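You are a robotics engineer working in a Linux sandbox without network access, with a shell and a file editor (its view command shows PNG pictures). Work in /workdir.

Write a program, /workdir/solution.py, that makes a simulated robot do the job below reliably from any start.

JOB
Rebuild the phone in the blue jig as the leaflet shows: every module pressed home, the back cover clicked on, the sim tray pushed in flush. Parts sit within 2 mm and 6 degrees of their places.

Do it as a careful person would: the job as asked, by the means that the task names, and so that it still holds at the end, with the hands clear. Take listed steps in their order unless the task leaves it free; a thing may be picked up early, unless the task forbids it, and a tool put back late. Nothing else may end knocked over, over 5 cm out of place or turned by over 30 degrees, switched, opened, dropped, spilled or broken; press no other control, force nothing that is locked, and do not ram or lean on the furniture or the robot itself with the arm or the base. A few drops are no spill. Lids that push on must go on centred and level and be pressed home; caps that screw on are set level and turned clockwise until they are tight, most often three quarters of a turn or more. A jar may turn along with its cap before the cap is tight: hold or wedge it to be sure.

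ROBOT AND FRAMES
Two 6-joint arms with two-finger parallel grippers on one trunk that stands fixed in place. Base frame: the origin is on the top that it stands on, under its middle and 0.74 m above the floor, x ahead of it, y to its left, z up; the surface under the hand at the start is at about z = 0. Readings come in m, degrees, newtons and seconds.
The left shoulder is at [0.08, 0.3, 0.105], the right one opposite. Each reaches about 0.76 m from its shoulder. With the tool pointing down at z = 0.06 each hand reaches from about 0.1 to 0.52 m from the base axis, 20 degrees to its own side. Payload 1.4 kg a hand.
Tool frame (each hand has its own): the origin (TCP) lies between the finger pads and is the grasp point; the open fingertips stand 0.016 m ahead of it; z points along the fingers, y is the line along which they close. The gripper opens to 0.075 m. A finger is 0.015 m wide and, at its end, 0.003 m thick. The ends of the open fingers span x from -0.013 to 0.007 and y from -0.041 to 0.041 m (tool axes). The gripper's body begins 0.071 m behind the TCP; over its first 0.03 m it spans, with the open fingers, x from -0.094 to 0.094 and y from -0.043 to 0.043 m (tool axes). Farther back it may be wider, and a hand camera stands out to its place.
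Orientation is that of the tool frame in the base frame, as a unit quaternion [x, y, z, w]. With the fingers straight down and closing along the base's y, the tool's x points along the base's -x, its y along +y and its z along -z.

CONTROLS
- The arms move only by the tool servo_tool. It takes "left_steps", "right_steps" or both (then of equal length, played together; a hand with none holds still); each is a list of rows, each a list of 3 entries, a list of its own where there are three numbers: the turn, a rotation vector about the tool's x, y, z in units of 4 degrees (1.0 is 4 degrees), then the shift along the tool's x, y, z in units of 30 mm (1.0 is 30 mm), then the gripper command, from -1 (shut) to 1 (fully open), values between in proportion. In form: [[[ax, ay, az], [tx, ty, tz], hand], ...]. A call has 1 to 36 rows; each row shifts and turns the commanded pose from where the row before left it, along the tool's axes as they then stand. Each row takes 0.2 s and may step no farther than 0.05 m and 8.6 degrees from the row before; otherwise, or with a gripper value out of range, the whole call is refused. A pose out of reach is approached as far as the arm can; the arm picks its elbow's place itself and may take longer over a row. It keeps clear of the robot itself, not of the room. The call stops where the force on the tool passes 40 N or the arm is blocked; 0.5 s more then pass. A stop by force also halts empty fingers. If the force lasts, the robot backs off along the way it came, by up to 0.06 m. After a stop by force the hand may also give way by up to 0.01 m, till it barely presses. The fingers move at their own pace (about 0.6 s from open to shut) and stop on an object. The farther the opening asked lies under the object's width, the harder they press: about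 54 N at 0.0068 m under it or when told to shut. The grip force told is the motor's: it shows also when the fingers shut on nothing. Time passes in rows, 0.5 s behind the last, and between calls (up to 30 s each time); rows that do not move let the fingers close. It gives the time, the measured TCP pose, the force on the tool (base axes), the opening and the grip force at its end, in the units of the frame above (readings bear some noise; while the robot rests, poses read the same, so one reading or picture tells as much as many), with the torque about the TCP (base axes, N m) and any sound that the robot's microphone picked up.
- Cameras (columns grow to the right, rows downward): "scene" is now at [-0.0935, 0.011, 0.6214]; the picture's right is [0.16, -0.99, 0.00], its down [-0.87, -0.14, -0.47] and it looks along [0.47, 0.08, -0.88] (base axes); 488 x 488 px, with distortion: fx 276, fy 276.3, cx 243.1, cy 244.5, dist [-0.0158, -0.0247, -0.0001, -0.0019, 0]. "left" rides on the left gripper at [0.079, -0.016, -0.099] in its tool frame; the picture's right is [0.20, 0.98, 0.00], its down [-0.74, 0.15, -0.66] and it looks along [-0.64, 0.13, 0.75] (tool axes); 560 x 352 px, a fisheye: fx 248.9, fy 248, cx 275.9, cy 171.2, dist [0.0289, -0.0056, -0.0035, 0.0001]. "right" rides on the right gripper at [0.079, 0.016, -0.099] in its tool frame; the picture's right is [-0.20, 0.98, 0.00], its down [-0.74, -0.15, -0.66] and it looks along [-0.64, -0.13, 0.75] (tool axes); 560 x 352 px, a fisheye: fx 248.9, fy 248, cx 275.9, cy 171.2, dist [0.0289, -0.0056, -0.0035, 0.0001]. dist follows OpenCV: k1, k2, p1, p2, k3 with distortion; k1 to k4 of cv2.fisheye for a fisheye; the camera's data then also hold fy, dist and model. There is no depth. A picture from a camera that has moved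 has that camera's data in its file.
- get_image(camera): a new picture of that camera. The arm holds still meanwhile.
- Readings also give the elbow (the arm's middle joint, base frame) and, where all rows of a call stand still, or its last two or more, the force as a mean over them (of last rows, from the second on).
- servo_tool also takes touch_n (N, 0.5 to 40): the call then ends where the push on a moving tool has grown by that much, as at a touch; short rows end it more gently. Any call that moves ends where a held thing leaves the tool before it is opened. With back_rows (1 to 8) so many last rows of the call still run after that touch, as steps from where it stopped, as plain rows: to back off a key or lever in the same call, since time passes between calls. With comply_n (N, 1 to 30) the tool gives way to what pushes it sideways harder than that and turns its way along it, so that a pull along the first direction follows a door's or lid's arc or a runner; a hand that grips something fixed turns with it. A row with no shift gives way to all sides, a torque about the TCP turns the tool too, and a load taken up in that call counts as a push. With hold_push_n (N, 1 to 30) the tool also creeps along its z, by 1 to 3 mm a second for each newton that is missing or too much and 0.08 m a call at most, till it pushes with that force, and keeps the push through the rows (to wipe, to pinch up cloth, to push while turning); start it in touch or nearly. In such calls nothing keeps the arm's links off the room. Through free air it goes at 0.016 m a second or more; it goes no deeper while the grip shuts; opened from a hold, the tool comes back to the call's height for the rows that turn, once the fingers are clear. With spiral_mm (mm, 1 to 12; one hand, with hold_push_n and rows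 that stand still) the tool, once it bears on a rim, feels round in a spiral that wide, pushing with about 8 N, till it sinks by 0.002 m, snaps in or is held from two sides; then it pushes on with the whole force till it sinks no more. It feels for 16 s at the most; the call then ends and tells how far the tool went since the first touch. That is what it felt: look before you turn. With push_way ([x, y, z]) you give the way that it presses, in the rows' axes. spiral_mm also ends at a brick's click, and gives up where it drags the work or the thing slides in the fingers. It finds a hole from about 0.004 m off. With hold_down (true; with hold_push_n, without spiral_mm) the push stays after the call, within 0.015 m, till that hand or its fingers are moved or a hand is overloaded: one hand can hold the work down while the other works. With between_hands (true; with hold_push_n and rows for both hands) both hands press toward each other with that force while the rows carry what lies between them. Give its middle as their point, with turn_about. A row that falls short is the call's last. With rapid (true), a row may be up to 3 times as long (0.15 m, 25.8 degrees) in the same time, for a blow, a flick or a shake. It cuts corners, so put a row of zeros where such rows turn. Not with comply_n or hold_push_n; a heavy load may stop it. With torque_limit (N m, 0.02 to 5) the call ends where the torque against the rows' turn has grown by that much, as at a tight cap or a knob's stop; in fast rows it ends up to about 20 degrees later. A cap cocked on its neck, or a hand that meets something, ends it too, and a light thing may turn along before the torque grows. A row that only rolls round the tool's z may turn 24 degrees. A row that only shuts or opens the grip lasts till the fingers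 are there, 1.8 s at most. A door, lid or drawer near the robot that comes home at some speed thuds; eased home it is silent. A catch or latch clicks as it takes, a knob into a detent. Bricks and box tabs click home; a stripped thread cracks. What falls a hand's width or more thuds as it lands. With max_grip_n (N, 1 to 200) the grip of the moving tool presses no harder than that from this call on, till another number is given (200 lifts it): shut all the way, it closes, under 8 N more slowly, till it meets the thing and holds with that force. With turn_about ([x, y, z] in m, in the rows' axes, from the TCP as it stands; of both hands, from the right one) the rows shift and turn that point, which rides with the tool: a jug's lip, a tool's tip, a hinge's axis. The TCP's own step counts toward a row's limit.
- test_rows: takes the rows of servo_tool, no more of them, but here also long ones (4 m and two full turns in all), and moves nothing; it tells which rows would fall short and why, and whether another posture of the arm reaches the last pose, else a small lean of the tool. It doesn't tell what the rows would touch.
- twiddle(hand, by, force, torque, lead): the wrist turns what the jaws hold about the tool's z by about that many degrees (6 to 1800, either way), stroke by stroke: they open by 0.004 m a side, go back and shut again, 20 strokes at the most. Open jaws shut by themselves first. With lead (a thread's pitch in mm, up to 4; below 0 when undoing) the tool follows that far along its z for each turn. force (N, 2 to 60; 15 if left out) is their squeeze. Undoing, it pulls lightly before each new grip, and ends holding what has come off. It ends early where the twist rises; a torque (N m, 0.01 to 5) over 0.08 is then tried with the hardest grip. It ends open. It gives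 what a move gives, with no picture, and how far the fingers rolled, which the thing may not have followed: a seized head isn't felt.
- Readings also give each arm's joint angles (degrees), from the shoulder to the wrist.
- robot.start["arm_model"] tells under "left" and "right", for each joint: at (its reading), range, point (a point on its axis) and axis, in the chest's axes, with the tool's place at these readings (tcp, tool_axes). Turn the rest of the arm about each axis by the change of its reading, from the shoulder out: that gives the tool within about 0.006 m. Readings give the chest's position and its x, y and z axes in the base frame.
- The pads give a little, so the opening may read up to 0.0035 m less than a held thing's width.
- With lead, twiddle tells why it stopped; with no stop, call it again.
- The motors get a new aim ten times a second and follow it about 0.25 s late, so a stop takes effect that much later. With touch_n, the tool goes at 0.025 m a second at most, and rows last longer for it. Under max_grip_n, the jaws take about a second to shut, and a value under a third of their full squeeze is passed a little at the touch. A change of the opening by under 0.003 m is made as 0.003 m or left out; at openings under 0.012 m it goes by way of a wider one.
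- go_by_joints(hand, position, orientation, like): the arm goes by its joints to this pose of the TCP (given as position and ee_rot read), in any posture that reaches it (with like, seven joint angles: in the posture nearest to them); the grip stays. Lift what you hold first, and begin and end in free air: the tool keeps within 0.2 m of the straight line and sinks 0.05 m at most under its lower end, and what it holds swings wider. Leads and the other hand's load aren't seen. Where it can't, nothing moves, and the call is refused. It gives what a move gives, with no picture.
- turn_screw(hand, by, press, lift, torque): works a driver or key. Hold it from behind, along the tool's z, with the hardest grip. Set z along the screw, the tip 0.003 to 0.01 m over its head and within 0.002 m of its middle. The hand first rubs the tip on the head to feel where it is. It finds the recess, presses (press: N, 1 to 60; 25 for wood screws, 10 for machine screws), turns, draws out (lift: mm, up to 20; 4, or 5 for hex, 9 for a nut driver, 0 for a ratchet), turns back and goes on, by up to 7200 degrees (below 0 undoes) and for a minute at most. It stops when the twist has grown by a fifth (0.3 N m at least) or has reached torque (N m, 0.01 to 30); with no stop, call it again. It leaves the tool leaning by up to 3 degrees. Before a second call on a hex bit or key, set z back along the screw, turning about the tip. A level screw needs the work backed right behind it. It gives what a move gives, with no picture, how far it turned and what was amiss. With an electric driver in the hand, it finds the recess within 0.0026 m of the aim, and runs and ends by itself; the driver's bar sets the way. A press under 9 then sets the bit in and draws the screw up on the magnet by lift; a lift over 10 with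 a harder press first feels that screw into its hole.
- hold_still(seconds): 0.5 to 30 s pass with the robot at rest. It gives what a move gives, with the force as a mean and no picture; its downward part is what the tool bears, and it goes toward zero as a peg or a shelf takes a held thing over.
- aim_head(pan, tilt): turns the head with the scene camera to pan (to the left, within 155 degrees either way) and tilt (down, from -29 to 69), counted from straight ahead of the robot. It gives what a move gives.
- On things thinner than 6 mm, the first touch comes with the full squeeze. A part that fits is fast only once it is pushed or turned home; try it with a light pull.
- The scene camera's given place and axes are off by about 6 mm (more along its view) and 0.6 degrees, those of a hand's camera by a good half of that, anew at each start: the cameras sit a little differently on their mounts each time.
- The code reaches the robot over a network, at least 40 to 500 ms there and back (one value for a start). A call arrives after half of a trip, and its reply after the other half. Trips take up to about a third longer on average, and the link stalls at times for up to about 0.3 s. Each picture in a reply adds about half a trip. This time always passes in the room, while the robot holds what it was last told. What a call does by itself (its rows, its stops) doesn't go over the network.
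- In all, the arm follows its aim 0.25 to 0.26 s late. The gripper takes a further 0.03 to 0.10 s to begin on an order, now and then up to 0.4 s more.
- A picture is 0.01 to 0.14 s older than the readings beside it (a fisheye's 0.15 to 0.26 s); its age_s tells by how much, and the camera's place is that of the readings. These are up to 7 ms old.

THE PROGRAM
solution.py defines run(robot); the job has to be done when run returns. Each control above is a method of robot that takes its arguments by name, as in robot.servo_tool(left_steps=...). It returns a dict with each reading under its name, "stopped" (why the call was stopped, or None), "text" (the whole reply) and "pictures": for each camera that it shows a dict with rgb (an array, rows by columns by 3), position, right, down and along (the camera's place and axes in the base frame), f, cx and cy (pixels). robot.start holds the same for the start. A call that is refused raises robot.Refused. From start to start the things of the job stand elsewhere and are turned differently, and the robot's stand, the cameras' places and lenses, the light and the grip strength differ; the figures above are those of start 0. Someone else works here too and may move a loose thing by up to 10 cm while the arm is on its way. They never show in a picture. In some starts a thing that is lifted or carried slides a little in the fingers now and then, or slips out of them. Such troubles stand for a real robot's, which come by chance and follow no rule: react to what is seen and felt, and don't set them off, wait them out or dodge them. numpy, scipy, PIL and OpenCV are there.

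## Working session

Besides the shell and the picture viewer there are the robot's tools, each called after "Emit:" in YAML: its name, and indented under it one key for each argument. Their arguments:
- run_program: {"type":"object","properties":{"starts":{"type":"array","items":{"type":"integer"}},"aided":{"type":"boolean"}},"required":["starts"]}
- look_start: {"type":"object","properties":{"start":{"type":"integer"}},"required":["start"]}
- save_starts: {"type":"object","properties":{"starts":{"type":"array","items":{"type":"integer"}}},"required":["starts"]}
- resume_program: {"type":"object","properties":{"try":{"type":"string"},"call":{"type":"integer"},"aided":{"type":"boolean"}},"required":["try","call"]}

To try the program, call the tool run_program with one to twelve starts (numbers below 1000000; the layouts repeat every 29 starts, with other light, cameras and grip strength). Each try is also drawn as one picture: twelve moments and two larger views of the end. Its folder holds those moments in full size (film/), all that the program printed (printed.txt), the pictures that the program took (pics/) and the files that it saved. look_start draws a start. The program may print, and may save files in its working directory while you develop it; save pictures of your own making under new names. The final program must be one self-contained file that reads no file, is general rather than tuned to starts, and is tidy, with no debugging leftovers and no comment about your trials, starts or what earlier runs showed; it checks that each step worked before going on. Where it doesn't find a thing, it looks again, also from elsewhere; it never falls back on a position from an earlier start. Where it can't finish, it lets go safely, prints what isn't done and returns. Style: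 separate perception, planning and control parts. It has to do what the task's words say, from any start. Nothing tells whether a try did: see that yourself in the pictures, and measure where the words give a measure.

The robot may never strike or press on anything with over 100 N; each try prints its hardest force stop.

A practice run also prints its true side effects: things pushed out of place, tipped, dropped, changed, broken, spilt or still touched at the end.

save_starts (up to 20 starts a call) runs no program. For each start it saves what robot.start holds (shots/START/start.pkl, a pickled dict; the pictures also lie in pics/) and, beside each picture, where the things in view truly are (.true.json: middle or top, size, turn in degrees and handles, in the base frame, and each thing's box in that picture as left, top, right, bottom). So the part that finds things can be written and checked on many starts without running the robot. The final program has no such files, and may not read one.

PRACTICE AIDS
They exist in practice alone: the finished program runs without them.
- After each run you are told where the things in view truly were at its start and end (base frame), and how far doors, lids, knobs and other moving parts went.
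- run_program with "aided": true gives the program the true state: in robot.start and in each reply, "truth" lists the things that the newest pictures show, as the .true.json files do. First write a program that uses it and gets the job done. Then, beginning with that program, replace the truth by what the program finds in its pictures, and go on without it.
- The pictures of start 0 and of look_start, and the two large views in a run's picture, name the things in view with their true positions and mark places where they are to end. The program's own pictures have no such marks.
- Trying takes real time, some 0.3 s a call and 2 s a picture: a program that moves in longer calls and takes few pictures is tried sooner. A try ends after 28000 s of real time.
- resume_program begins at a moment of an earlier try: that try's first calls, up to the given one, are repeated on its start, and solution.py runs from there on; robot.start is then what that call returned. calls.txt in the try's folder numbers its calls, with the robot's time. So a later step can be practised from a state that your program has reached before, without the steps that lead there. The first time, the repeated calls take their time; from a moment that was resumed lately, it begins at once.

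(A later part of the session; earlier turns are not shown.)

```bash
cd /workdir && wc -l src/*.py dev/harness.py dev/exp1.py && cat src/a_geometry.py src/b_models.py
```

```text
  111 src/a_geometry.py
  143 src/b_models.py
  317 src/c_vision.py
   50 src/d_search.py
  139 src/e_estimate.py
   95 src/f_scene.py
   82 src/g_control.py
   30 dev/harness.py
   54 dev/exp1.py
 1021 total
from dataclasses import dataclass, field

import cv2
import numpy as np
import scipy.sparse as sparse
from scipy.optimize import least_squares
from scipy.spatial import ConvexHull
from scipy.spatial.transform import Rotation


# ----------------------------------------------------------------------------
# Geometry. Lengths are in mm, angles in degrees, poses are 4 x 4 matrices.
# ----------------------------------------------------------------------------

def pose(shift=(0, 0, 0), turn=(0, 0, 0)):
    """Pose from a shift and a rotation vector."""
    result = np.eye(4)
    result[:3, :3] = Rotation.from_rotvec(turn, degrees=True).as_matrix()
    result[:3, 3] = shift
    return result


def flat_pose(x, y, z=0.0, yaw=0.0):
    return pose((x, y, z), (0, 0, yaw))


def hand_pose(point, yaw, pitch=0.0):
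    """Fingers down at a point. At yaw 0 they close along y and the camera looks toward +x;
    a positive pitch leans the fingers the way the camera looks."""
    return flat_pose(*point, yaw) @ pose(turn=(0, 180 - pitch, 0))


def inverse(frame):
    result = np.eye(4)
    result[:3, :3] = frame[:3, :3].T
    result[:3, 3] = -frame[:3, :3].T @ frame[:3, 3]
    return result


def carry(frame, points):
    return np.asarray(points, float) @ frame[:3, :3].T + frame[:3, 3]


def turn_of(frame):
    return Rotation.from_matrix(frame[..., :3, :3]).as_rotvec(degrees=True)


def twist_of(frame):
    """Shift and rotation vector of a pose, as six numbers."""
    return np.r_[frame[:3, 3], turn_of(frame)]


def yaw_of(frame):
    return np.degrees(np.arctan2(frame[1, 0] - frame[0, 1], frame[0, 0] + frame[1, 1]))


def wrap(angle, period=360.0):
    return (angle + period / 2) % period - period / 2


class Solid:
    """A convex piece of a model: the hull of some points, in one colour.
    With a `floor` colour it is a hollow in the pieces listed before it."""

    def __init__(self, points, colour, floor=None):
        points = np.asarray(points, float)
        planes = ConvexHull(points).equations
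        planes = planes[np.unique(planes.round(5) + 0.0, axis=0, return_index=True)[1]]
        self.points, self.colour, self.floor = points, colour, floor
        self.normals, self.offsets = planes[:, :3], -planes[:, 3]
        low, high = points.min(0), points.max(0)
        steps = [np.linspace(a, b, 2 + int((b - a) / 20)) for a, b in zip(low, high)]
        self.cage = np.stack(np.meshgrid(*steps), -1).reshape(-1, 3)


def prism(outline, z0, z1, colour):
    return Solid([(x, y, z) for x, y in outline for z in (z0, z1)], colour)


def rounded(size_x, size_y, radius, steps=4):
    """Outline of a rectangle with round corners, counter-clockwise."""
    outline = []
    for quarter, (sx, sy) in enumerate([(1, 1), (-1, 1), (-1, -1), (1, -1)]):
        for angle in np.radians(90 * quarter + np.linspace(0, 90, steps if radius else 1)):
            outline.append((sx * (size_x / 2 - radius) + radius * np.cos(angle),
                            sy * (size_y / 2 - radius) + radius * np.sin(angle)))
    return np.array(outline)


def box(x, y, size_x, size_y, z0, z1, colour, radius=0.0):
    return prism(rounded(size_x, size_y, radius) + (x, y), z0, z1, colour)


def span(x0, x1, y0, y1, z0, z1, colour):
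    return box((x0 + x1) / 2, (y0 + y1) / 2, abs(x1 - x0), abs(y1 - y0), z0, z1, colour)


def disc(x, y, diameter, z0, z1, colour):
    angles = np.radians(np.arange(0, 360, 22.5))
    radius = 1.013 * diameter / 2
    return prism(np.c_[x + radius * np.cos(angles), y + radius * np.sin(angles)], z0, z1, colour)


def ring(outer, inner, z0, z1, colour):
    """The wall between two outlines with equally many points."""
    return [prism([outer[i - 1], outer[i], inner[i], inner[i - 1]], z0, z1, colour)
            for i in range(len(outer))]


def moved(solids, frame):
    return [Solid(carry(frame, solid.points), solid.colour, solid.floor) for solid in solids]


# ----------------------------------------------------------------------------
# Models of the things. Each has its origin in the middle of its underside and,
# once built in, its axes along the jig's: y toward the phone's camera end.
# ----------------------------------------------------------------------------

COLOURS = {
    "table": (185, 150, 100), "finger": (62, 60, 58), "blue": (55, 125, 215), "pad": (62, 62, 62),
    "screw": (205, 205, 205), "case": (165, 165, 165), "deck": (150, 152, 156), "rib": (62, 62, 64),
    "slot": (15, 15, 15), "pink": (200, 155, 170), "post": (170, 130, 140), "green": (40, 125, 70),
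    "navy": (70, 95, 170), "chip": (65, 65, 68), "die": (100, 100, 108), "gold": (220, 175, 60),
    "steel": (200, 200, 202), "copper": (215, 125, 65), "white": (225, 225, 215), "black": (55, 55, 55),
    "red": (190, 55, 50), "glass": (50, 52, 65), "yellow": (240, 200, 60), "orange": (230, 140, 40),
    "teal": (65, 165, 160), "print": (130, 130, 130),
}

POST_TOP = 14.0
DECK = 28.0
POCKETS = [  # middle, size and floor
    (-5.5, -12.3, 43.5, 47.9, 25.4), (0, -57.1, 54.2, 12.1, 25.4), (-14, -43.7, 26.3, 12.7, 25.4),
    (6.4, -43.7, 12.7, 12.7, 25.5), (18.6, 55.1, 14.7, 14.4, 24.6), (1.9, 55.1, 13.4, 13.3, 25.1),
    (-16.6, 55, 18.2, 11.2, 25.2)]


def jig_solids():
    solids = [box(0, 0, 83.5, 180.2, 0, 5.7, "blue"), box(0, 0, 51.9, 144.5, 5.7, 22, "pad")]
    for a in (1, -1):
        solids.append(span(-16, 16, 66.6 * a, 72.2 * a, 5.7, 26.9, "blue"))
        for b in (1, -1):
            solids += [disc(34.2 * a, 82.4 * b, 5.6, 5.7, 7.5, "screw"),
                       span(30.6 * a, 36.1 * a, 44.2 * b, 58.2 * b, 5.7, 26.9, "blue")]
    outer, inner = rounded(56.75, 128.75, 3.75, 3), rounded(55, 127, 2.85, 3)
    solids += [box(0, 0, 60, 132, 22.4, DECK - 0.07, "case", 5.4), prism(inner, 26, DECK, "deck")]
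    for x, y, size_x, size_y, _ in POCKETS:
        low, high = rounded(size_x, size_y, 0) + (x, y), rounded(size_x + 2.15, size_y + 2.15, 0) + (x, y)
        solids.append(Solid([(*p, DECK - 0.7) for p in low] + [(*p, DECK + 0.02) for p in high], "rib", "deck"))
    for x, y, size_x, size_y, floor in POCKETS:
        solids.append(Solid(box(x, y, size_x, size_y, floor, DECK - 0.68, "rib").points, "rib", "deck"))
    solids += ring(outer, inner, 25, 30, "rib")
    solids += [box(0, y, 55.2, 1.24, 27, 29.05, "rib") for y in (46.35, 12.2)]
    return solids + [span(-30.03, -29, 20.7, 37.5, 25.2, 27.15, "slot")]


def finger_solids(opening, margin=0.0):
    """Both fingers in the tip's axes: the tool's, moved to the middle of the fingertips' edge."""
    sections = [(0, -6, 6, -0.14, 2.7), (-26.2, -30.3, 5.7, 0.83, 7.56), (-66, -56, 5.9, 3.25, 24.1)]
    corners = [[(x, opening / 2 + y, z + margin) for x in (back - margin, front + margin)
                for y in (inner - margin, outer + margin)] for z, back, front, inner, outer in sections]
    return [Solid(np.array(lower + upper) * (1, side, 1), "finger")
            for side in (1, -1) for lower, upper in zip(corners, corners[1:])]


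TIP_IN_TOOL = pose((-1.2, 0, 16))
TIP_LENGTH = 12.0
WIDEST = 75.0
PALM = [span(-30, 9, -80, 80, -96, -62, "finger")]


@dataclass(eq=False)
class Part:
    """`grips` are ways to hold it: the axis across which the fingers close, the place of the
    fingertips' middle, and the width there. `post` is its stand's place and size on its rest."""
    name: str
    solids: list
    rest: str
    post: tuple
    seat: tuple
    grips: list

    def __post_init__(self):
        points = np.vstack([solid.points for solid in self.solids])
        self.size = np.ptp(points, axis=0)


def camera_solids(side, barrel, glass, colour):
    return [box(0, 0, side, side, 0, 5.1, "steel"), disc(0, 0, barrel, 1, 7.8, colour), disc(0, 0, glass, 1, 7.9, "glass")]


PORT_BOARD = Part(
    "port board",
    [box(0, 0, 53.7, 11.5, 0, 1.35, "navy"), box(22.3, 2.2, 7.6, 6.3, 0.5, 2.3, "gold"),
     box(11, 0, 6, 7.9, 0.5, 4.3, "chip"), box(0, -1.5, 8.4, 7.4, 0.5, 4.2, "steel"),
     box(-17.1, 0, 11.9, 7.9, 0.5, 4.3, "chip")],
    "module rest", (-45.1, -42.1, 34.6, 7.6), (0, -57.1, 25.4), [("y", (0, 0, 0), 11)])
MAIN_BOARD = Part(
    "main board",
    [box(0, 0, 53.7, 32.1, 0, 1.6, "green"), box(-10, 0, 23, 19, 1, 3.65, "chip"), box(-10, 0, 12.1, 12.2, 1, 3.75, "die"),
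     box(15, 8, 13.8, 9.9, 1, 3.55, "chip"), box(22.3, -11.2, 6.6, 6, 1, 1.9, "gold")],
    "board rest", (-45, 30, 37.3, 23), (0, 29.3, DECK), [("y", (0, 0, 0), 32)])
RADIO_SHIELD = Part(
    "radio shield",
    [box(0, 0, 16.8, 12.9, 0, 2.8, "copper", 1.5)] + [box(x, 0, 1.1, 1.1, 1, 2.83, "black") for x in (-4, 4)],
    "board rest", (60.1, -40.1, 10.4, 8.2), (15, 37.3, 29.5), [("y", (0, 0, 0.5), 13), ("x", (0, 0, 0.5), 17)])
SHIELD_PLATE = Part(
    "shield plate",
    [box(0, 0, 26.1, 22.1, 0, 3, "steel", 1.5)] +
    [box(x, y, 1.1, 1.1, 1, 3.03, "black") for x in (-8, 0, 8) for y in (-6, 6)],
    "board rest", (-55, -28.2, 17.2, 14.7), (-10, 29.3, 29.5), [("y", (0, 0, 0.5), 22)])
EARPIECE = Part(
    "earpiece", [box(0, 0, 17.1, 9.9, 0, 6, "white", 0.8), box(0, 0, 12.8, 4.8, 1, 6.05, "chip")],
    "board rest", (60.2, -2.1, 11.4, 7.2), (-16.6, 55, 25.2), [("y", (0, 0, 3), 10)])
SMALL_CAMERA = Part(
    "small camera", camera_solids(11.5, 10.1, 5.75, "red"),
    "board rest", (60.2, 36, 7.7, 7.9), (1.9, 55.1, 25.1), [("y", (0, 0, 3), 12)])
LARGE_CAMERA = Part(
    "large camera", camera_solids(12.5, 10.9, 6.7, "black"),
    "board rest", (18, 36, 8.6, 8.3), (18.6, 55.1, 24.6), [("y", (0, 0, 3), 13)])
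MOTOR = Part(
    "vibration motor", [disc(0, 0, 11.3, 0, 5.7, "gold"), disc(0, 0, 7, 1, 5.8, "chip")],
    "module rest", (14.1, -2, 7.6, 7.5), (6.4, -43.7, 25.5), [("x", (0, 0, 3), 11.5), ("y", (0, 0, 3), 11.5)])
LOUDSPEAKER = Part(
    "loudspeaker", [box(0, 0, 25.7, 11.9, 0, 6.4, "black", 1), box(0, 0, 18.3, 8.3, 1, 6.5, "steel")],
    "module rest", (14.1, -42.1, 17.8, 7.7), (-14, -43.7, 25.4), [("y", (0, 0, 3), 12)])
BATTERY = Part(
    "battery", [span(-21.25, 21.25, -23.6, 17.4, 0, 6, "chip"), span(-21.25, 21.25, 17.4, 23.6, 0, 6, "yellow")],
    "module rest", (-46.1, 24.2, 28, 33), (-5.5, -12.3, 25.4), [("x", (0, 0, 3), 42.5), ("y", (0, 0, 3), 47)])
LINK_STRIP = Part(
    "link strip",
    [box(0, 0, 8.4, 76, 0, 2.25, "orange")] + [box(0, y, 7.9, 7.7, 2.25, 4.6, "steel") for y in (-34.2, 34.2)],
    "module rest", (60.3, 4, 5.4, 47.4), (22.3, -18, 29), [("x", (0, 0, 0), 8)])
BACK_COVER = Part(
    "back cover",
    [box(0, 0, 59.5, 132, 0, 7.6, "teal", 5.7), box(10.6, 54.7, 33.8, 18.2, 1, 7.7, "black", 4.7),
     disc(18.9, 54.7, 12.1, 1, 7.8, "steel"), disc(2.5, 54.7, 10.8, 1, 7.8, "steel"),
     disc(18.9, 54.7, 9.4, 1, 7.85, "glass"), disc(2.5, 54.7, 8.35, 1, 7.85, "glass")],
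    None, None, (0, 0, DECK), [("x", (0, 0, 2.5), 60)])
SIM_TRAY = Part(
    "sim tray",
    [span(-12.6, 15.1, -8.05, 8.05, 0, 1.45, "steel"), span(-15.1, -12.6, -8, 8, 0, 1.75, "teal"),
     span(-8, 7.8, -5.5, 5.5, 0.5, 1.55, "white"), span(-2.8, 6.3, -3.85, 3.85, 0.5, 1.6, "gold")],
    "board rest", (2, -28.2, 19.8, 11.5), (-15, 29.1, 25.4), [("y", (-9, 0, -1), 16)])

LEAFLET_ORDER = [PORT_BOARD, MAIN_BOARD, RADIO_SHIELD, SHIELD_PLATE, EARPIECE, SMALL_CAMERA, LARGE_CAMERA,
                 MOTOR, LOUDSPEAKER, BATTERY, LINK_STRIP, BACK_COVER, SIM_TRAY]


def rest_solids(name):
    return [box(0, 0, 170, 120, 0, 5.4, "pink")] + [
        box(*part.post, 5.4, POST_TOP, "post") for part in LEAFLET_ORDER if part.rest == name]


FIXTURES = {"jig": jig_solids(), "board rest": rest_solids("board rest"), "module rest": rest_solids("module rest")}
```

```bash
cd /workdir && cat src/c_vision.py src/d_search.py
```

```text
# ----------------------------------------------------------------------------
# Perception: cameras, drawing of models, and fitting them to pictures.
# ----------------------------------------------------------------------------

class Lens:
    """Projection of one camera, with a table of rays, several to a pixel."""

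    FINE = 2

    def __init__(self, picture):
        self.focal = np.array([picture["f"], picture["fy"]], float)
        self.centre = np.array([picture["cx"], picture["cy"]], float)
        self.dist = np.array(picture["dist"], float)
        self.fisheye = picture["model"] == "fisheye"
        self.height, self.width = picture["rgb"].shape[:2]
        n = self.FINE
        row, column = np.mgrid[:self.height * n, :self.width * n]
        fine = np.stack([column + (row % n + 0.5) / n, row + (n - 0.5 - column % n) / n], -1) / n - 0.5
        self.fine_rays = np.ascontiguousarray(np.moveaxis(self.rays(fine), -1, 0), np.float32)
        self.pixel_rays = self.rays(np.stack(np.mgrid[:self.height, :self.width][::-1], -1))
        self.usable = self.pixel_rays[..., 2] > np.cos(np.radians(60))

    def _bend(self, flat):
        """Distorted image coordinates of ideal ones."""
        r2 = (flat ** 2).sum(-1, keepdims=True)
        if self.fisheye:
            return flat * (1 + r2 * np.polyval(self.dist[::-1], r2))
        k1, k2, p1, p2, k3 = self.dist
        x, y = flat[..., :1], flat[..., 1:]
        skew = np.concatenate([2 * p1 * x * y + p2 * (r2 + 2 * x * x),
                               2 * p2 * x * y + p1 * (r2 + 2 * y * y)], -1)
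        return flat * (1 + r2 * np.polyval([k3, k2, k1], r2)) + skew

    def project(self, points):
        """Pixels of points given in the camera's axes."""
        if self.fisheye:
            off_axis = np.maximum(np.linalg.norm(points[..., :2], axis=-1, keepdims=True), 1e-9)
            flat = points[..., :2] / off_axis * np.minimum(np.arctan2(off_axis, points[..., 2:]), 1.6)
        else:
            flat = np.clip(points[..., :2] / np.maximum(points[..., 2:], 1e-3), -1.1, 1.1)
        return self._bend(flat) * self.focal + self.centre

    def rays(self, pixels):
        """Unit directions of pixels, in the camera's axes."""
        bent = (np.asarray(pixels, float) - self.centre) / self.focal
        flat = bent.copy()
        for _ in range(6):
            flat += bent - self._bend(flat)
        size = np.maximum(np.linalg.norm(flat, axis=-1, keepdims=True), 1e-9)
        angle = size if self.fisheye else np.arctan(size)
        return np.concatenate([flat / size * np.sin(angle), np.cos(angle)], -1)


@dataclass
class Body:
    """A model in a camera's view. `freedom` is how far it may be off (shift and
    turn in its own axes, about `pivot`); None holds it. A `mask` only hides."""
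    solids: list
    pose: np.ndarray
    freedom: tuple = None
    pivot: tuple = (0, 0, 0)
    mask: bool = False
    covariance: np.ndarray = None
    match: float = 0.0
    pixels: int = 0


def window_of(lens, bodies, margin):
    """The part of the picture that holds these bodies, as a pair of slices."""
    pixels = np.vstack([lens.project(carry(body.pose, solid.cage))
                        for body in bodies for solid in body.solids])
    size = (lens.width, lens.height)
    low = np.clip(pixels.min(0) - margin, 0, size).astype(int)
    high = np.clip(pixels.max(0) + margin + 1, 0, size).astype(int)
    return slice(low[1], high[1]), slice(low[0], high[0])


class Drawing:
    """Bodies ray-cast into a window. Faces of a body that have one colour and
    one direction form a patch; patch 0 is the background."""

    def __init__(self, lens, bodies, window):
        n = lens.FINE
        rows, columns = window
        rays = lens.fine_rays[:, rows.start * n:rows.stop * n, columns.start * n:columns.stop * n]
        self.shape = rows.stop - rows.start, columns.stop - columns.start
        self.fine = n
        self.nearness = np.zeros(rays.shape[1:], np.float32)
        self.patch = np.zeros(rays.shape[1:], np.int32)
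        patches = {(-1, "table", 0, 0, 1): 0}
        corner = np.array([columns.start, rows.start])
        for index, body in enumerate(bodies):
            eye = inverse(body.pose)[:3, 3]
            cages = lens.project(carry(body.pose, np.vstack([solid.cage for solid in body.solids])))
            starts = np.cumsum([0] + [len(solid.cage) for solid in body.solids[:-1]])
            lows = np.maximum((np.minimum.reduceat(cages, starts) - corner - 1) * n, 0).astype(int)
            highs = np.maximum((np.maximum.reduceat(cages, starts) - corner + 2) * n, 0).astype(int)
            for solid, low, high in zip(body.solids, lows, highs):
                area = slice(low[1], high[1]), slice(low[0], high[0])
                gap = solid.offsets - solid.normals @ eye
                front = gap < 0
                if self.patch[area].size == 0 or not front.any():
                    continue
                slopes = solid.normals @ body.pose[:3, :3].T / np.where(abs(gap) < 1e-6, 1e-6, gap)[:, None]
                local = rays[(slice(None),) + area]
                entries = np.tensordot(slopes[front].astype(np.float32), local, 1)
                exits = np.tensordot(slopes[~front].astype(np.float32), local, 1)
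                enter, leave, present = entries.min(0), exits.max(0), self.nearness[area]
                if solid.floor is None:
                    hit = enter > np.maximum(leave, present)
                    normals, face, depth = solid.normals[front], entries[:, hit].argmin(0), enter
                else:
                    hit = (enter > present) & (leave < present)
                    normals, face, depth = -solid.normals[~front], exits[:, hit].argmax(0), leave
                keys = [(index, solid.floor if solid.floor and normal[2] > 0.99 else solid.colour,
                         *np.round(normal * 1.2).astype(int).tolist()) for normal in normals]
                present[hit] = depth[hit]
                self.patch[area][hit] = np.array([patches.setdefault(key, len(patches)) for key in keys])[face]
        self.keys = list(patches)
        self.owner = np.array([key[0] for key in patches])
        self.colours = np.array([np.multiply(COLOURS[key[1]], 1.0 if key[4] > 0 else 0.6) for key in patches])

    def coarse(self, fine_map):
        return cv2.resize(fine_map.astype(np.float32), self.shape[::-1], interpolation=cv2.INTER_AREA)

    def paint(self, colours=None):
        return self.coarse((self.colours if colours is None else colours).astype(np.float32)[self.patch])

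    def share(self, indices):
        """How much of each pixel shows one of these bodies."""
        return self.coarse(np.isin(self.owner, indices)[self.patch])

    def cover(self):
        """Sparse matrix: how much of each pixel shows each patch."""
        height, width = self.shape
        n = self.fine
        patches = self.patch.reshape(height, n, width, n).transpose(0, 2, 1, 3).ravel()
        matrix = sparse.csr_matrix((np.full(patches.size, 1 / n ** 2), patches,
                                    np.arange(0, patches.size + 1, n * n)), (height * width, len(self.owner)))
        matrix.sum_duplicates()
        return matrix

    def foremost(self, reach):
        """Nearness and body of the nearest surface within reach of each pixel."""
        nearness = self.nearness[::self.fine, ::self.fine]
        owner = self.owner[self.patch[::self.fine, ::self.fine]]
        code = np.floor(nearness * 1e7) * 16 + owner + 1
        code = cv2.dilate(code, np.ones((2 * reach + 1,) * 2, np.uint8))
        return code // 16 / 1e7, (code % 16).astype(int) - 1


def soften(image, sigma):
    return cv2.GaussianBlur(image, (0, 0), sigma, borderType=cv2.BORDER_REPLICATE)


def grow(mask, reach):
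    return cv2.dilate(mask.astype(np.uint8), np.ones((2 * reach + 1,) * 2, np.uint8)) > 0


def image_flow(lens, body, points):
    """Pixels that points of a body move per mm of its shift and degree of its turn."""
    pivot = body.pose @ pose(body.pivot)
    axes, lever = pivot[:3, :3].T, points - pivot[:3, 3]
    motions = [np.broadcast_to(axis, points.shape) for axis in axes]
    motions += [np.radians(np.cross(axis, lever)) for axis in axes]
    here = lens.project(points)
    return np.stack([(lens.project(points + 0.01 * motion) - here) / 0.01 for motion in motions], -1)


def visible_area(lens, drawing, bodies, window, reach):
    hidden = drawing.share([i for i, body in enumerate(bodies) if body.mask]) > 0
    return lens.usable[window] & ~grow(hidden, reach)


def texture(image, scale, reach=3.0):
    """Local contrasts of brightness and hue, at a reduced size."""
    logarithm = np.log(image + 20)
    grey = logarithm.mean(-1, keepdims=True)
    mixed = (0.6 * grey + 1.6 * (logarithm - grey)).astype(np.float32)
    if scale > 1:
        height, width = mixed.shape[0] // scale, mixed.shape[1] // scale
        mixed = cv2.resize(mixed[:height * scale, :width * scale], (width, height), interpolation=cv2.INTER_AREA)
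    return soften(mixed, 0.6) - soften(mixed, reach)


def align_body(lens, image, bodies, body, reach, scale):
    """Rough alignment from up to `reach` pixels off: small tiles of the drawing are
    matched all around their places, and the pose that suits most of them is taken."""
    half, radius = 5, int(np.ceil(reach / scale))
    window = window_of(lens, [body], (half + 2) * scale)
    window = tuple(slice(part.start // scale * scale, part.stop // scale * scale) for part in window)
    if min(part.stop - part.start for part in window) < (2 * half + 2) * scale:
        return 0.0
    drawing = Drawing(lens, [other for other in bodies if not other.mask], window)
    index = [other is body for other in bodies if not other.mask].index(True)
    drawn = texture(drawing.paint(), scale)
    border = radius + half
    seen = cv2.copyMakeBorder(texture(image, scale), *[border] * 4, cv2.BORDER_CONSTANT)
    nearness, owner = (layer[scale // 2::scale, scale // 2::scale] for layer in drawing.foremost(2 * scale))
    clear = visible_area(lens, Drawing(lens, bodies, window), bodies, window, 3 * scale)
    strength = np.linalg.norm(np.stack(np.gradient(drawn, axis=(0, 1)), -1), axis=(2, 3))
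    strength *= (owner == index) & clear[scale // 2::scale, scale // 2::scale]
    spots = np.argwhere(strength[half:-half, half:-half] > 0.04) + half
    if len(spots) < 12:
        return 0.0
    spots = spots[np.random.default_rng(0).permutation(len(spots))[:160]]
    origin = np.array([window[0].start, window[1].start]) // scale
    scores = []
    for row, column in spots:
        tile = drawn[row - half:row + half + 1, column - half:column + half + 1]
        top, left = origin + (row, column)
        area = seen[top:top + 2 * border + 1, left:left + 2 * border + 1]
        power = cv2.boxFilter((area ** 2).sum(-1), -1, tile.shape[:2], normalize=False)[half:-half, half:-half]
        own = (tile ** 2).sum()
        scores.append(cv2.matchTemplate(area, tile, cv2.TM_CCORR) / np.sqrt(own * (power + 0.15 * own)))
    scores = np.array(scores).reshape(len(spots), -1)
    liking = np.exp(9 * (scores - 0.5)) + 0.3
    shifts = np.stack(np.mgrid[-radius:radius + 1, -radius:radius + 1][::-1], -1).reshape(-1, 2).astype(float)
    pixels = (spots + origin)[:, ::-1] * scale + (scale - 1) / 2
    flow = image_flow(lens, body, lens.rays(pixels) / nearness[tuple(spots.T)][:, None]) / scale
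    stiffness = np.diag(1 / np.square(body.freedom))
    gain = np.linalg.solve(np.einsum("pia,pib->ab", flow, flow) / len(spots) + 0.02 * stiffness, flow.mean(0).T)
    votes = soften(np.log(liking).mean(0).reshape(2 * radius + 1, -1), 1.2).ravel()
    step = gain @ shifts[np.argmax(votes - 0.01 * np.einsum("si,ai,ab,bj,sj->s", shifts, gain, stiffness, gain, shifts))]
    for width in (4, 3, 3, 2, 2, 2, 1.4, 1.4, 1.4, 1, 1, 1, 1):
        apart = shifts - (flow @ step)[:, None]
        belief = liking * np.exp(-(apart ** 2).sum(-1) / (2 * width ** 2))
        belief /= belief.sum(1, keepdims=True) + 1e-9
        mean = np.einsum("ps,psi->pi", belief, apart)
        scatter = (apart * belief[..., None]).transpose(0, 2, 1) @ apart - mean[:, :, None] * mean[:, None]
        values, vectors = np.linalg.eigh(np.eye(2) - scatter / width ** 2)
        firmness = vectors * values.clip(0.25, 1)[:, None] @ vectors.transpose(0, 2, 1)
        trust = 0.2 / width ** 2
        information = trust * np.einsum("pia,pij,pjb->ab", flow, firmness, flow) + stiffness
        step = step + np.linalg.solve(information, trust * np.einsum("pia,pi->a", flow, mean) - stiffness @ step)
    body.pose = body.pose @ pose(body.pivot) @ pose(step[:3], step[3:]) @ inverse(pose(body.pivot))
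    return float((belief * scores).sum(1).mean())


class Comparison:
    """A drawing set against the picture. The patches' colours, a slowly changing
    light and the sharpness are fitted first, so that only the geometry is left to differ."""

    BLUR = 0.7
    LIGHT_REACH = 5.0
    COLOUR_TRUST = 0.6

    def __init__(self, lens, image, bodies, window):
        self.drawing = drawing = Drawing(lens, bodies, window)
        self.seen = image[window]
        prior = soften(drawing.paint(), self.BLUR)
        seams = (cv2.morphologyEx(drawing.patch.astype(np.float32), cv2.MORPH_GRADIENT, np.ones((3, 3), np.uint8)) > 0)
        self.valid = visible_area(lens, drawing, bodies, window, 3) & grow(drawing.coarse(seams) > 0, 2)
        model = self._fit_colours(prior)
        self.slope = np.stack(np.gradient(model, axis=(1, 0)), -1)
        crispness = model - soften(model, 0.9)
        amount = ((self.seen - model) * crispness)[self.valid].sum() / ((crispness[self.valid] ** 2).sum() + 1)
        self.model = model + np.clip(amount, -1.0, 1.0) * crispness
        self.error = self.seen - self.model
        contrast = cv2.dilate(np.linalg.norm(self.slope, axis=(2, 3)), np.ones((3, 3), np.uint8))
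        self.weight = self.valid / (50 + (0.2 * contrast) ** 2 + soften((self.error ** 2).sum(-1), 0.8))

    def _fit_colours(self, prior):
        drawing, used = self.drawing, self.valid.ravel()
        gain = (self.seen[self.valid].sum(0) + 1) / (prior[self.valid].sum(0) + 1)
        expected = drawing.colours * gain
        taps = cv2.getGaussianKernel(5, self.BLUR).ravel()
        height, width = drawing.shape
        down, across = (sparse.diags(taps, np.arange(-2, 3), (size, size)) for size in drawing.shape)
        cover = (sparse.kron(down, sparse.eye(width), "csr")[used] @
                 (sparse.kron(sparse.eye(height), across, "csr") @ drawing.cover()))
        cover = sparse.diags(1 / np.asarray(cover.sum(1)).ravel()) @ cover
        normal = (cover.T @ cover).toarray() + self.COLOUR_TRUST * np.eye(len(expected))
        weight = self.valid[..., None].astype(np.float32)
        brightness = soften(self.seen * weight, self.LIGHT_REACH) + 0.5
        self.light = np.ones_like(prior)
        for _ in range(3):
            target = (self.seen / self.light)[self.valid]
            self.colours = np.linalg.solve(normal, cover.T @ target + self.COLOUR_TRUST * expected).clip(1)
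            model = soften(drawing.paint(self.colours), self.BLUR)
            self.light = brightness / (soften(model * weight, self.LIGHT_REACH) + 0.5)
        return model * self.light


def fit_bodies(lens, image, bodies, rounds=4, focus=None):
    """Fine alignment: move the free bodies until their drawing agrees with the picture."""
    free = [(i, body, body.pose.copy()) for i, body in enumerate(bodies) if body.freedom is not None]
    for _ in range(rounds):
        window = window_of(lens, focus or [body for _, body, _ in free], 5)
        if min(part.stop - part.start for part in window) < 8:
            return
        state = Comparison(lens, image, bodies, window)
        nearness, owner = state.drawing.foremost(3)
        seen_slope = np.stack(np.gradient(state.seen, axis=(1, 0)), -1)
        largest = 0.0
        for index, body, start in free:
            mine = (owner == index) & state.valid
            flow = image_flow(lens, body, lens.pixel_rays[window][mine] / nearness[mine, None])
            change = -(state.slope[mine] @ flow)
            weighted = change * state.weight[mine, None, None] / 4
            information = np.einsum("pca,pcb->ab", weighted, change)
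            pull = np.einsum("pca,pc->a", weighted, state.error[mine])
            stiffness = 1 / np.square(body.freedom)
            pivot = body.pose @ pose(body.pivot)
            offset = twist_of(inverse(start @ pose(body.pivot)) @ pivot)
            covariance = np.linalg.inv(information + np.diag(stiffness))
            step = covariance @ (1.3 * pull - stiffness * offset)
            body.pose = pivot @ pose(step[:3], step[3:]) @ inverse(pose(body.pivot))
            body.covariance = covariance
            body.pixels = int(mine.sum())
            body.match = float((seen_slope[mine] * state.slope[mine]).sum() /
                               (np.linalg.norm(seen_slope[mine]) * np.linalg.norm(state.slope[mine]) + 1e-9))
            largest = max(largest, np.sqrt(np.square(flow @ step).sum() / max(body.pixels, 1)))
        if largest < 0.04:
            return


def camera_pose(picture):
    """Where a picture says that its camera was."""
    result = np.eye(4)
    result[:3, :3] = Rotation.from_matrix(np.c_[picture["right"], picture["down"], picture["along"]]).as_matrix()
    result[:3, 3] = np.multiply(picture["position"], 1000)
    return result


def top_view(lens, image, camera, area, height, cell):
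    """The picture laid onto a level plane: rows run along y, columns along x."""
    x, y = np.meshgrid(np.arange(area[0], area[1], cell), np.arange(area[2], area[3], cell))
    points = carry(inverse(camera), np.stack([x, y, np.full(x.shape, height)], -1))
    pixels = lens.project(points).astype(np.float32)
    inside = cv2.remap(lens.usable.astype(np.uint8), pixels, None, cv2.INTER_NEAREST) * (points[..., 2] > 0)
    return cv2.remap(image, pixels, None, cv2.INTER_LINEAR, borderMode=cv2.BORDER_REPLICATE), inside > 0, pixels


def top_drawing(solids, cell):
    """A model seen from straight above, in the layout of `top_view`, and where it has features."""
    radius = max(np.linalg.norm(solid.points[:, :2], axis=1).max() for solid in solids)
    half, distance = int(radius / cell) + 6, 5000.0
    lens = Lens({"f": distance / cell, "fy": distance / cell, "cx": half, "cy": half, "dist": np.zeros(5),
                 "model": "plain", "rgb": np.empty((2 * half + 1, 2 * half + 1))})
    drawing = Drawing(lens, [Body(solids, pose((0, 0, distance), (180, 0, 0)))], (slice(0, 2 * half + 1),) * 2)
    return drawing.paint()[::-1], grow(drawing.share([0])[::-1] > 0, 3)


def propose_places(lens, image, camera, solids, area, height, cell, count):
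    """Likeliest places (x, y, yaw) of a model lying level in an area, best first."""
    drawn, outline = top_drawing(solids, cell)
    half = len(drawn) // 2
    wider = np.add(area, np.multiply([-1, 1, -1, 1], half * cell))
    seen, inside, _ = top_view(lens, image, camera, wider, height, cell)
    seen, drawn = texture(seen, 1, 6.0) * inside[..., None], texture(drawn, 1, 6.0) * outline[..., None]
    energy, own = (seen ** 2).sum(-1), (drawn ** 2).sum()
    yaws = np.linspace(-180, 180, 4 * max(6, half // 2), endpoint=False)
    scores = []
    for yaw in yaws:
        turn = cv2.getRotationMatrix2D((half, half), -yaw, 1)
        tile, shape = (cv2.warpAffine(layer, turn, outline.shape) for layer in (drawn, outline.astype(np.float32)))
        power = cv2.matchTemplate(energy, shape, cv2.TM_CCORR).clip(0)
        scores.append(cv2.matchTemplate(seen, tile, cv2.TM_CCORR) / np.sqrt(own * (power + 0.2 * own)))
    scores, places, near = np.array(scores), [], max(2, half // 4)
    for _ in range(count):
        turn, row, column = np.unravel_index(scores.argmax(), scores.shape)
        places.append((area[0] + column * cell, area[2] + row * cell, yaws[turn], scores.max()))
        scores[abs(wrap(yaws - yaws[turn])) < 50, max(row - near, 0):row + near, max(column - near, 0):column + near] = -1
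    return places
```

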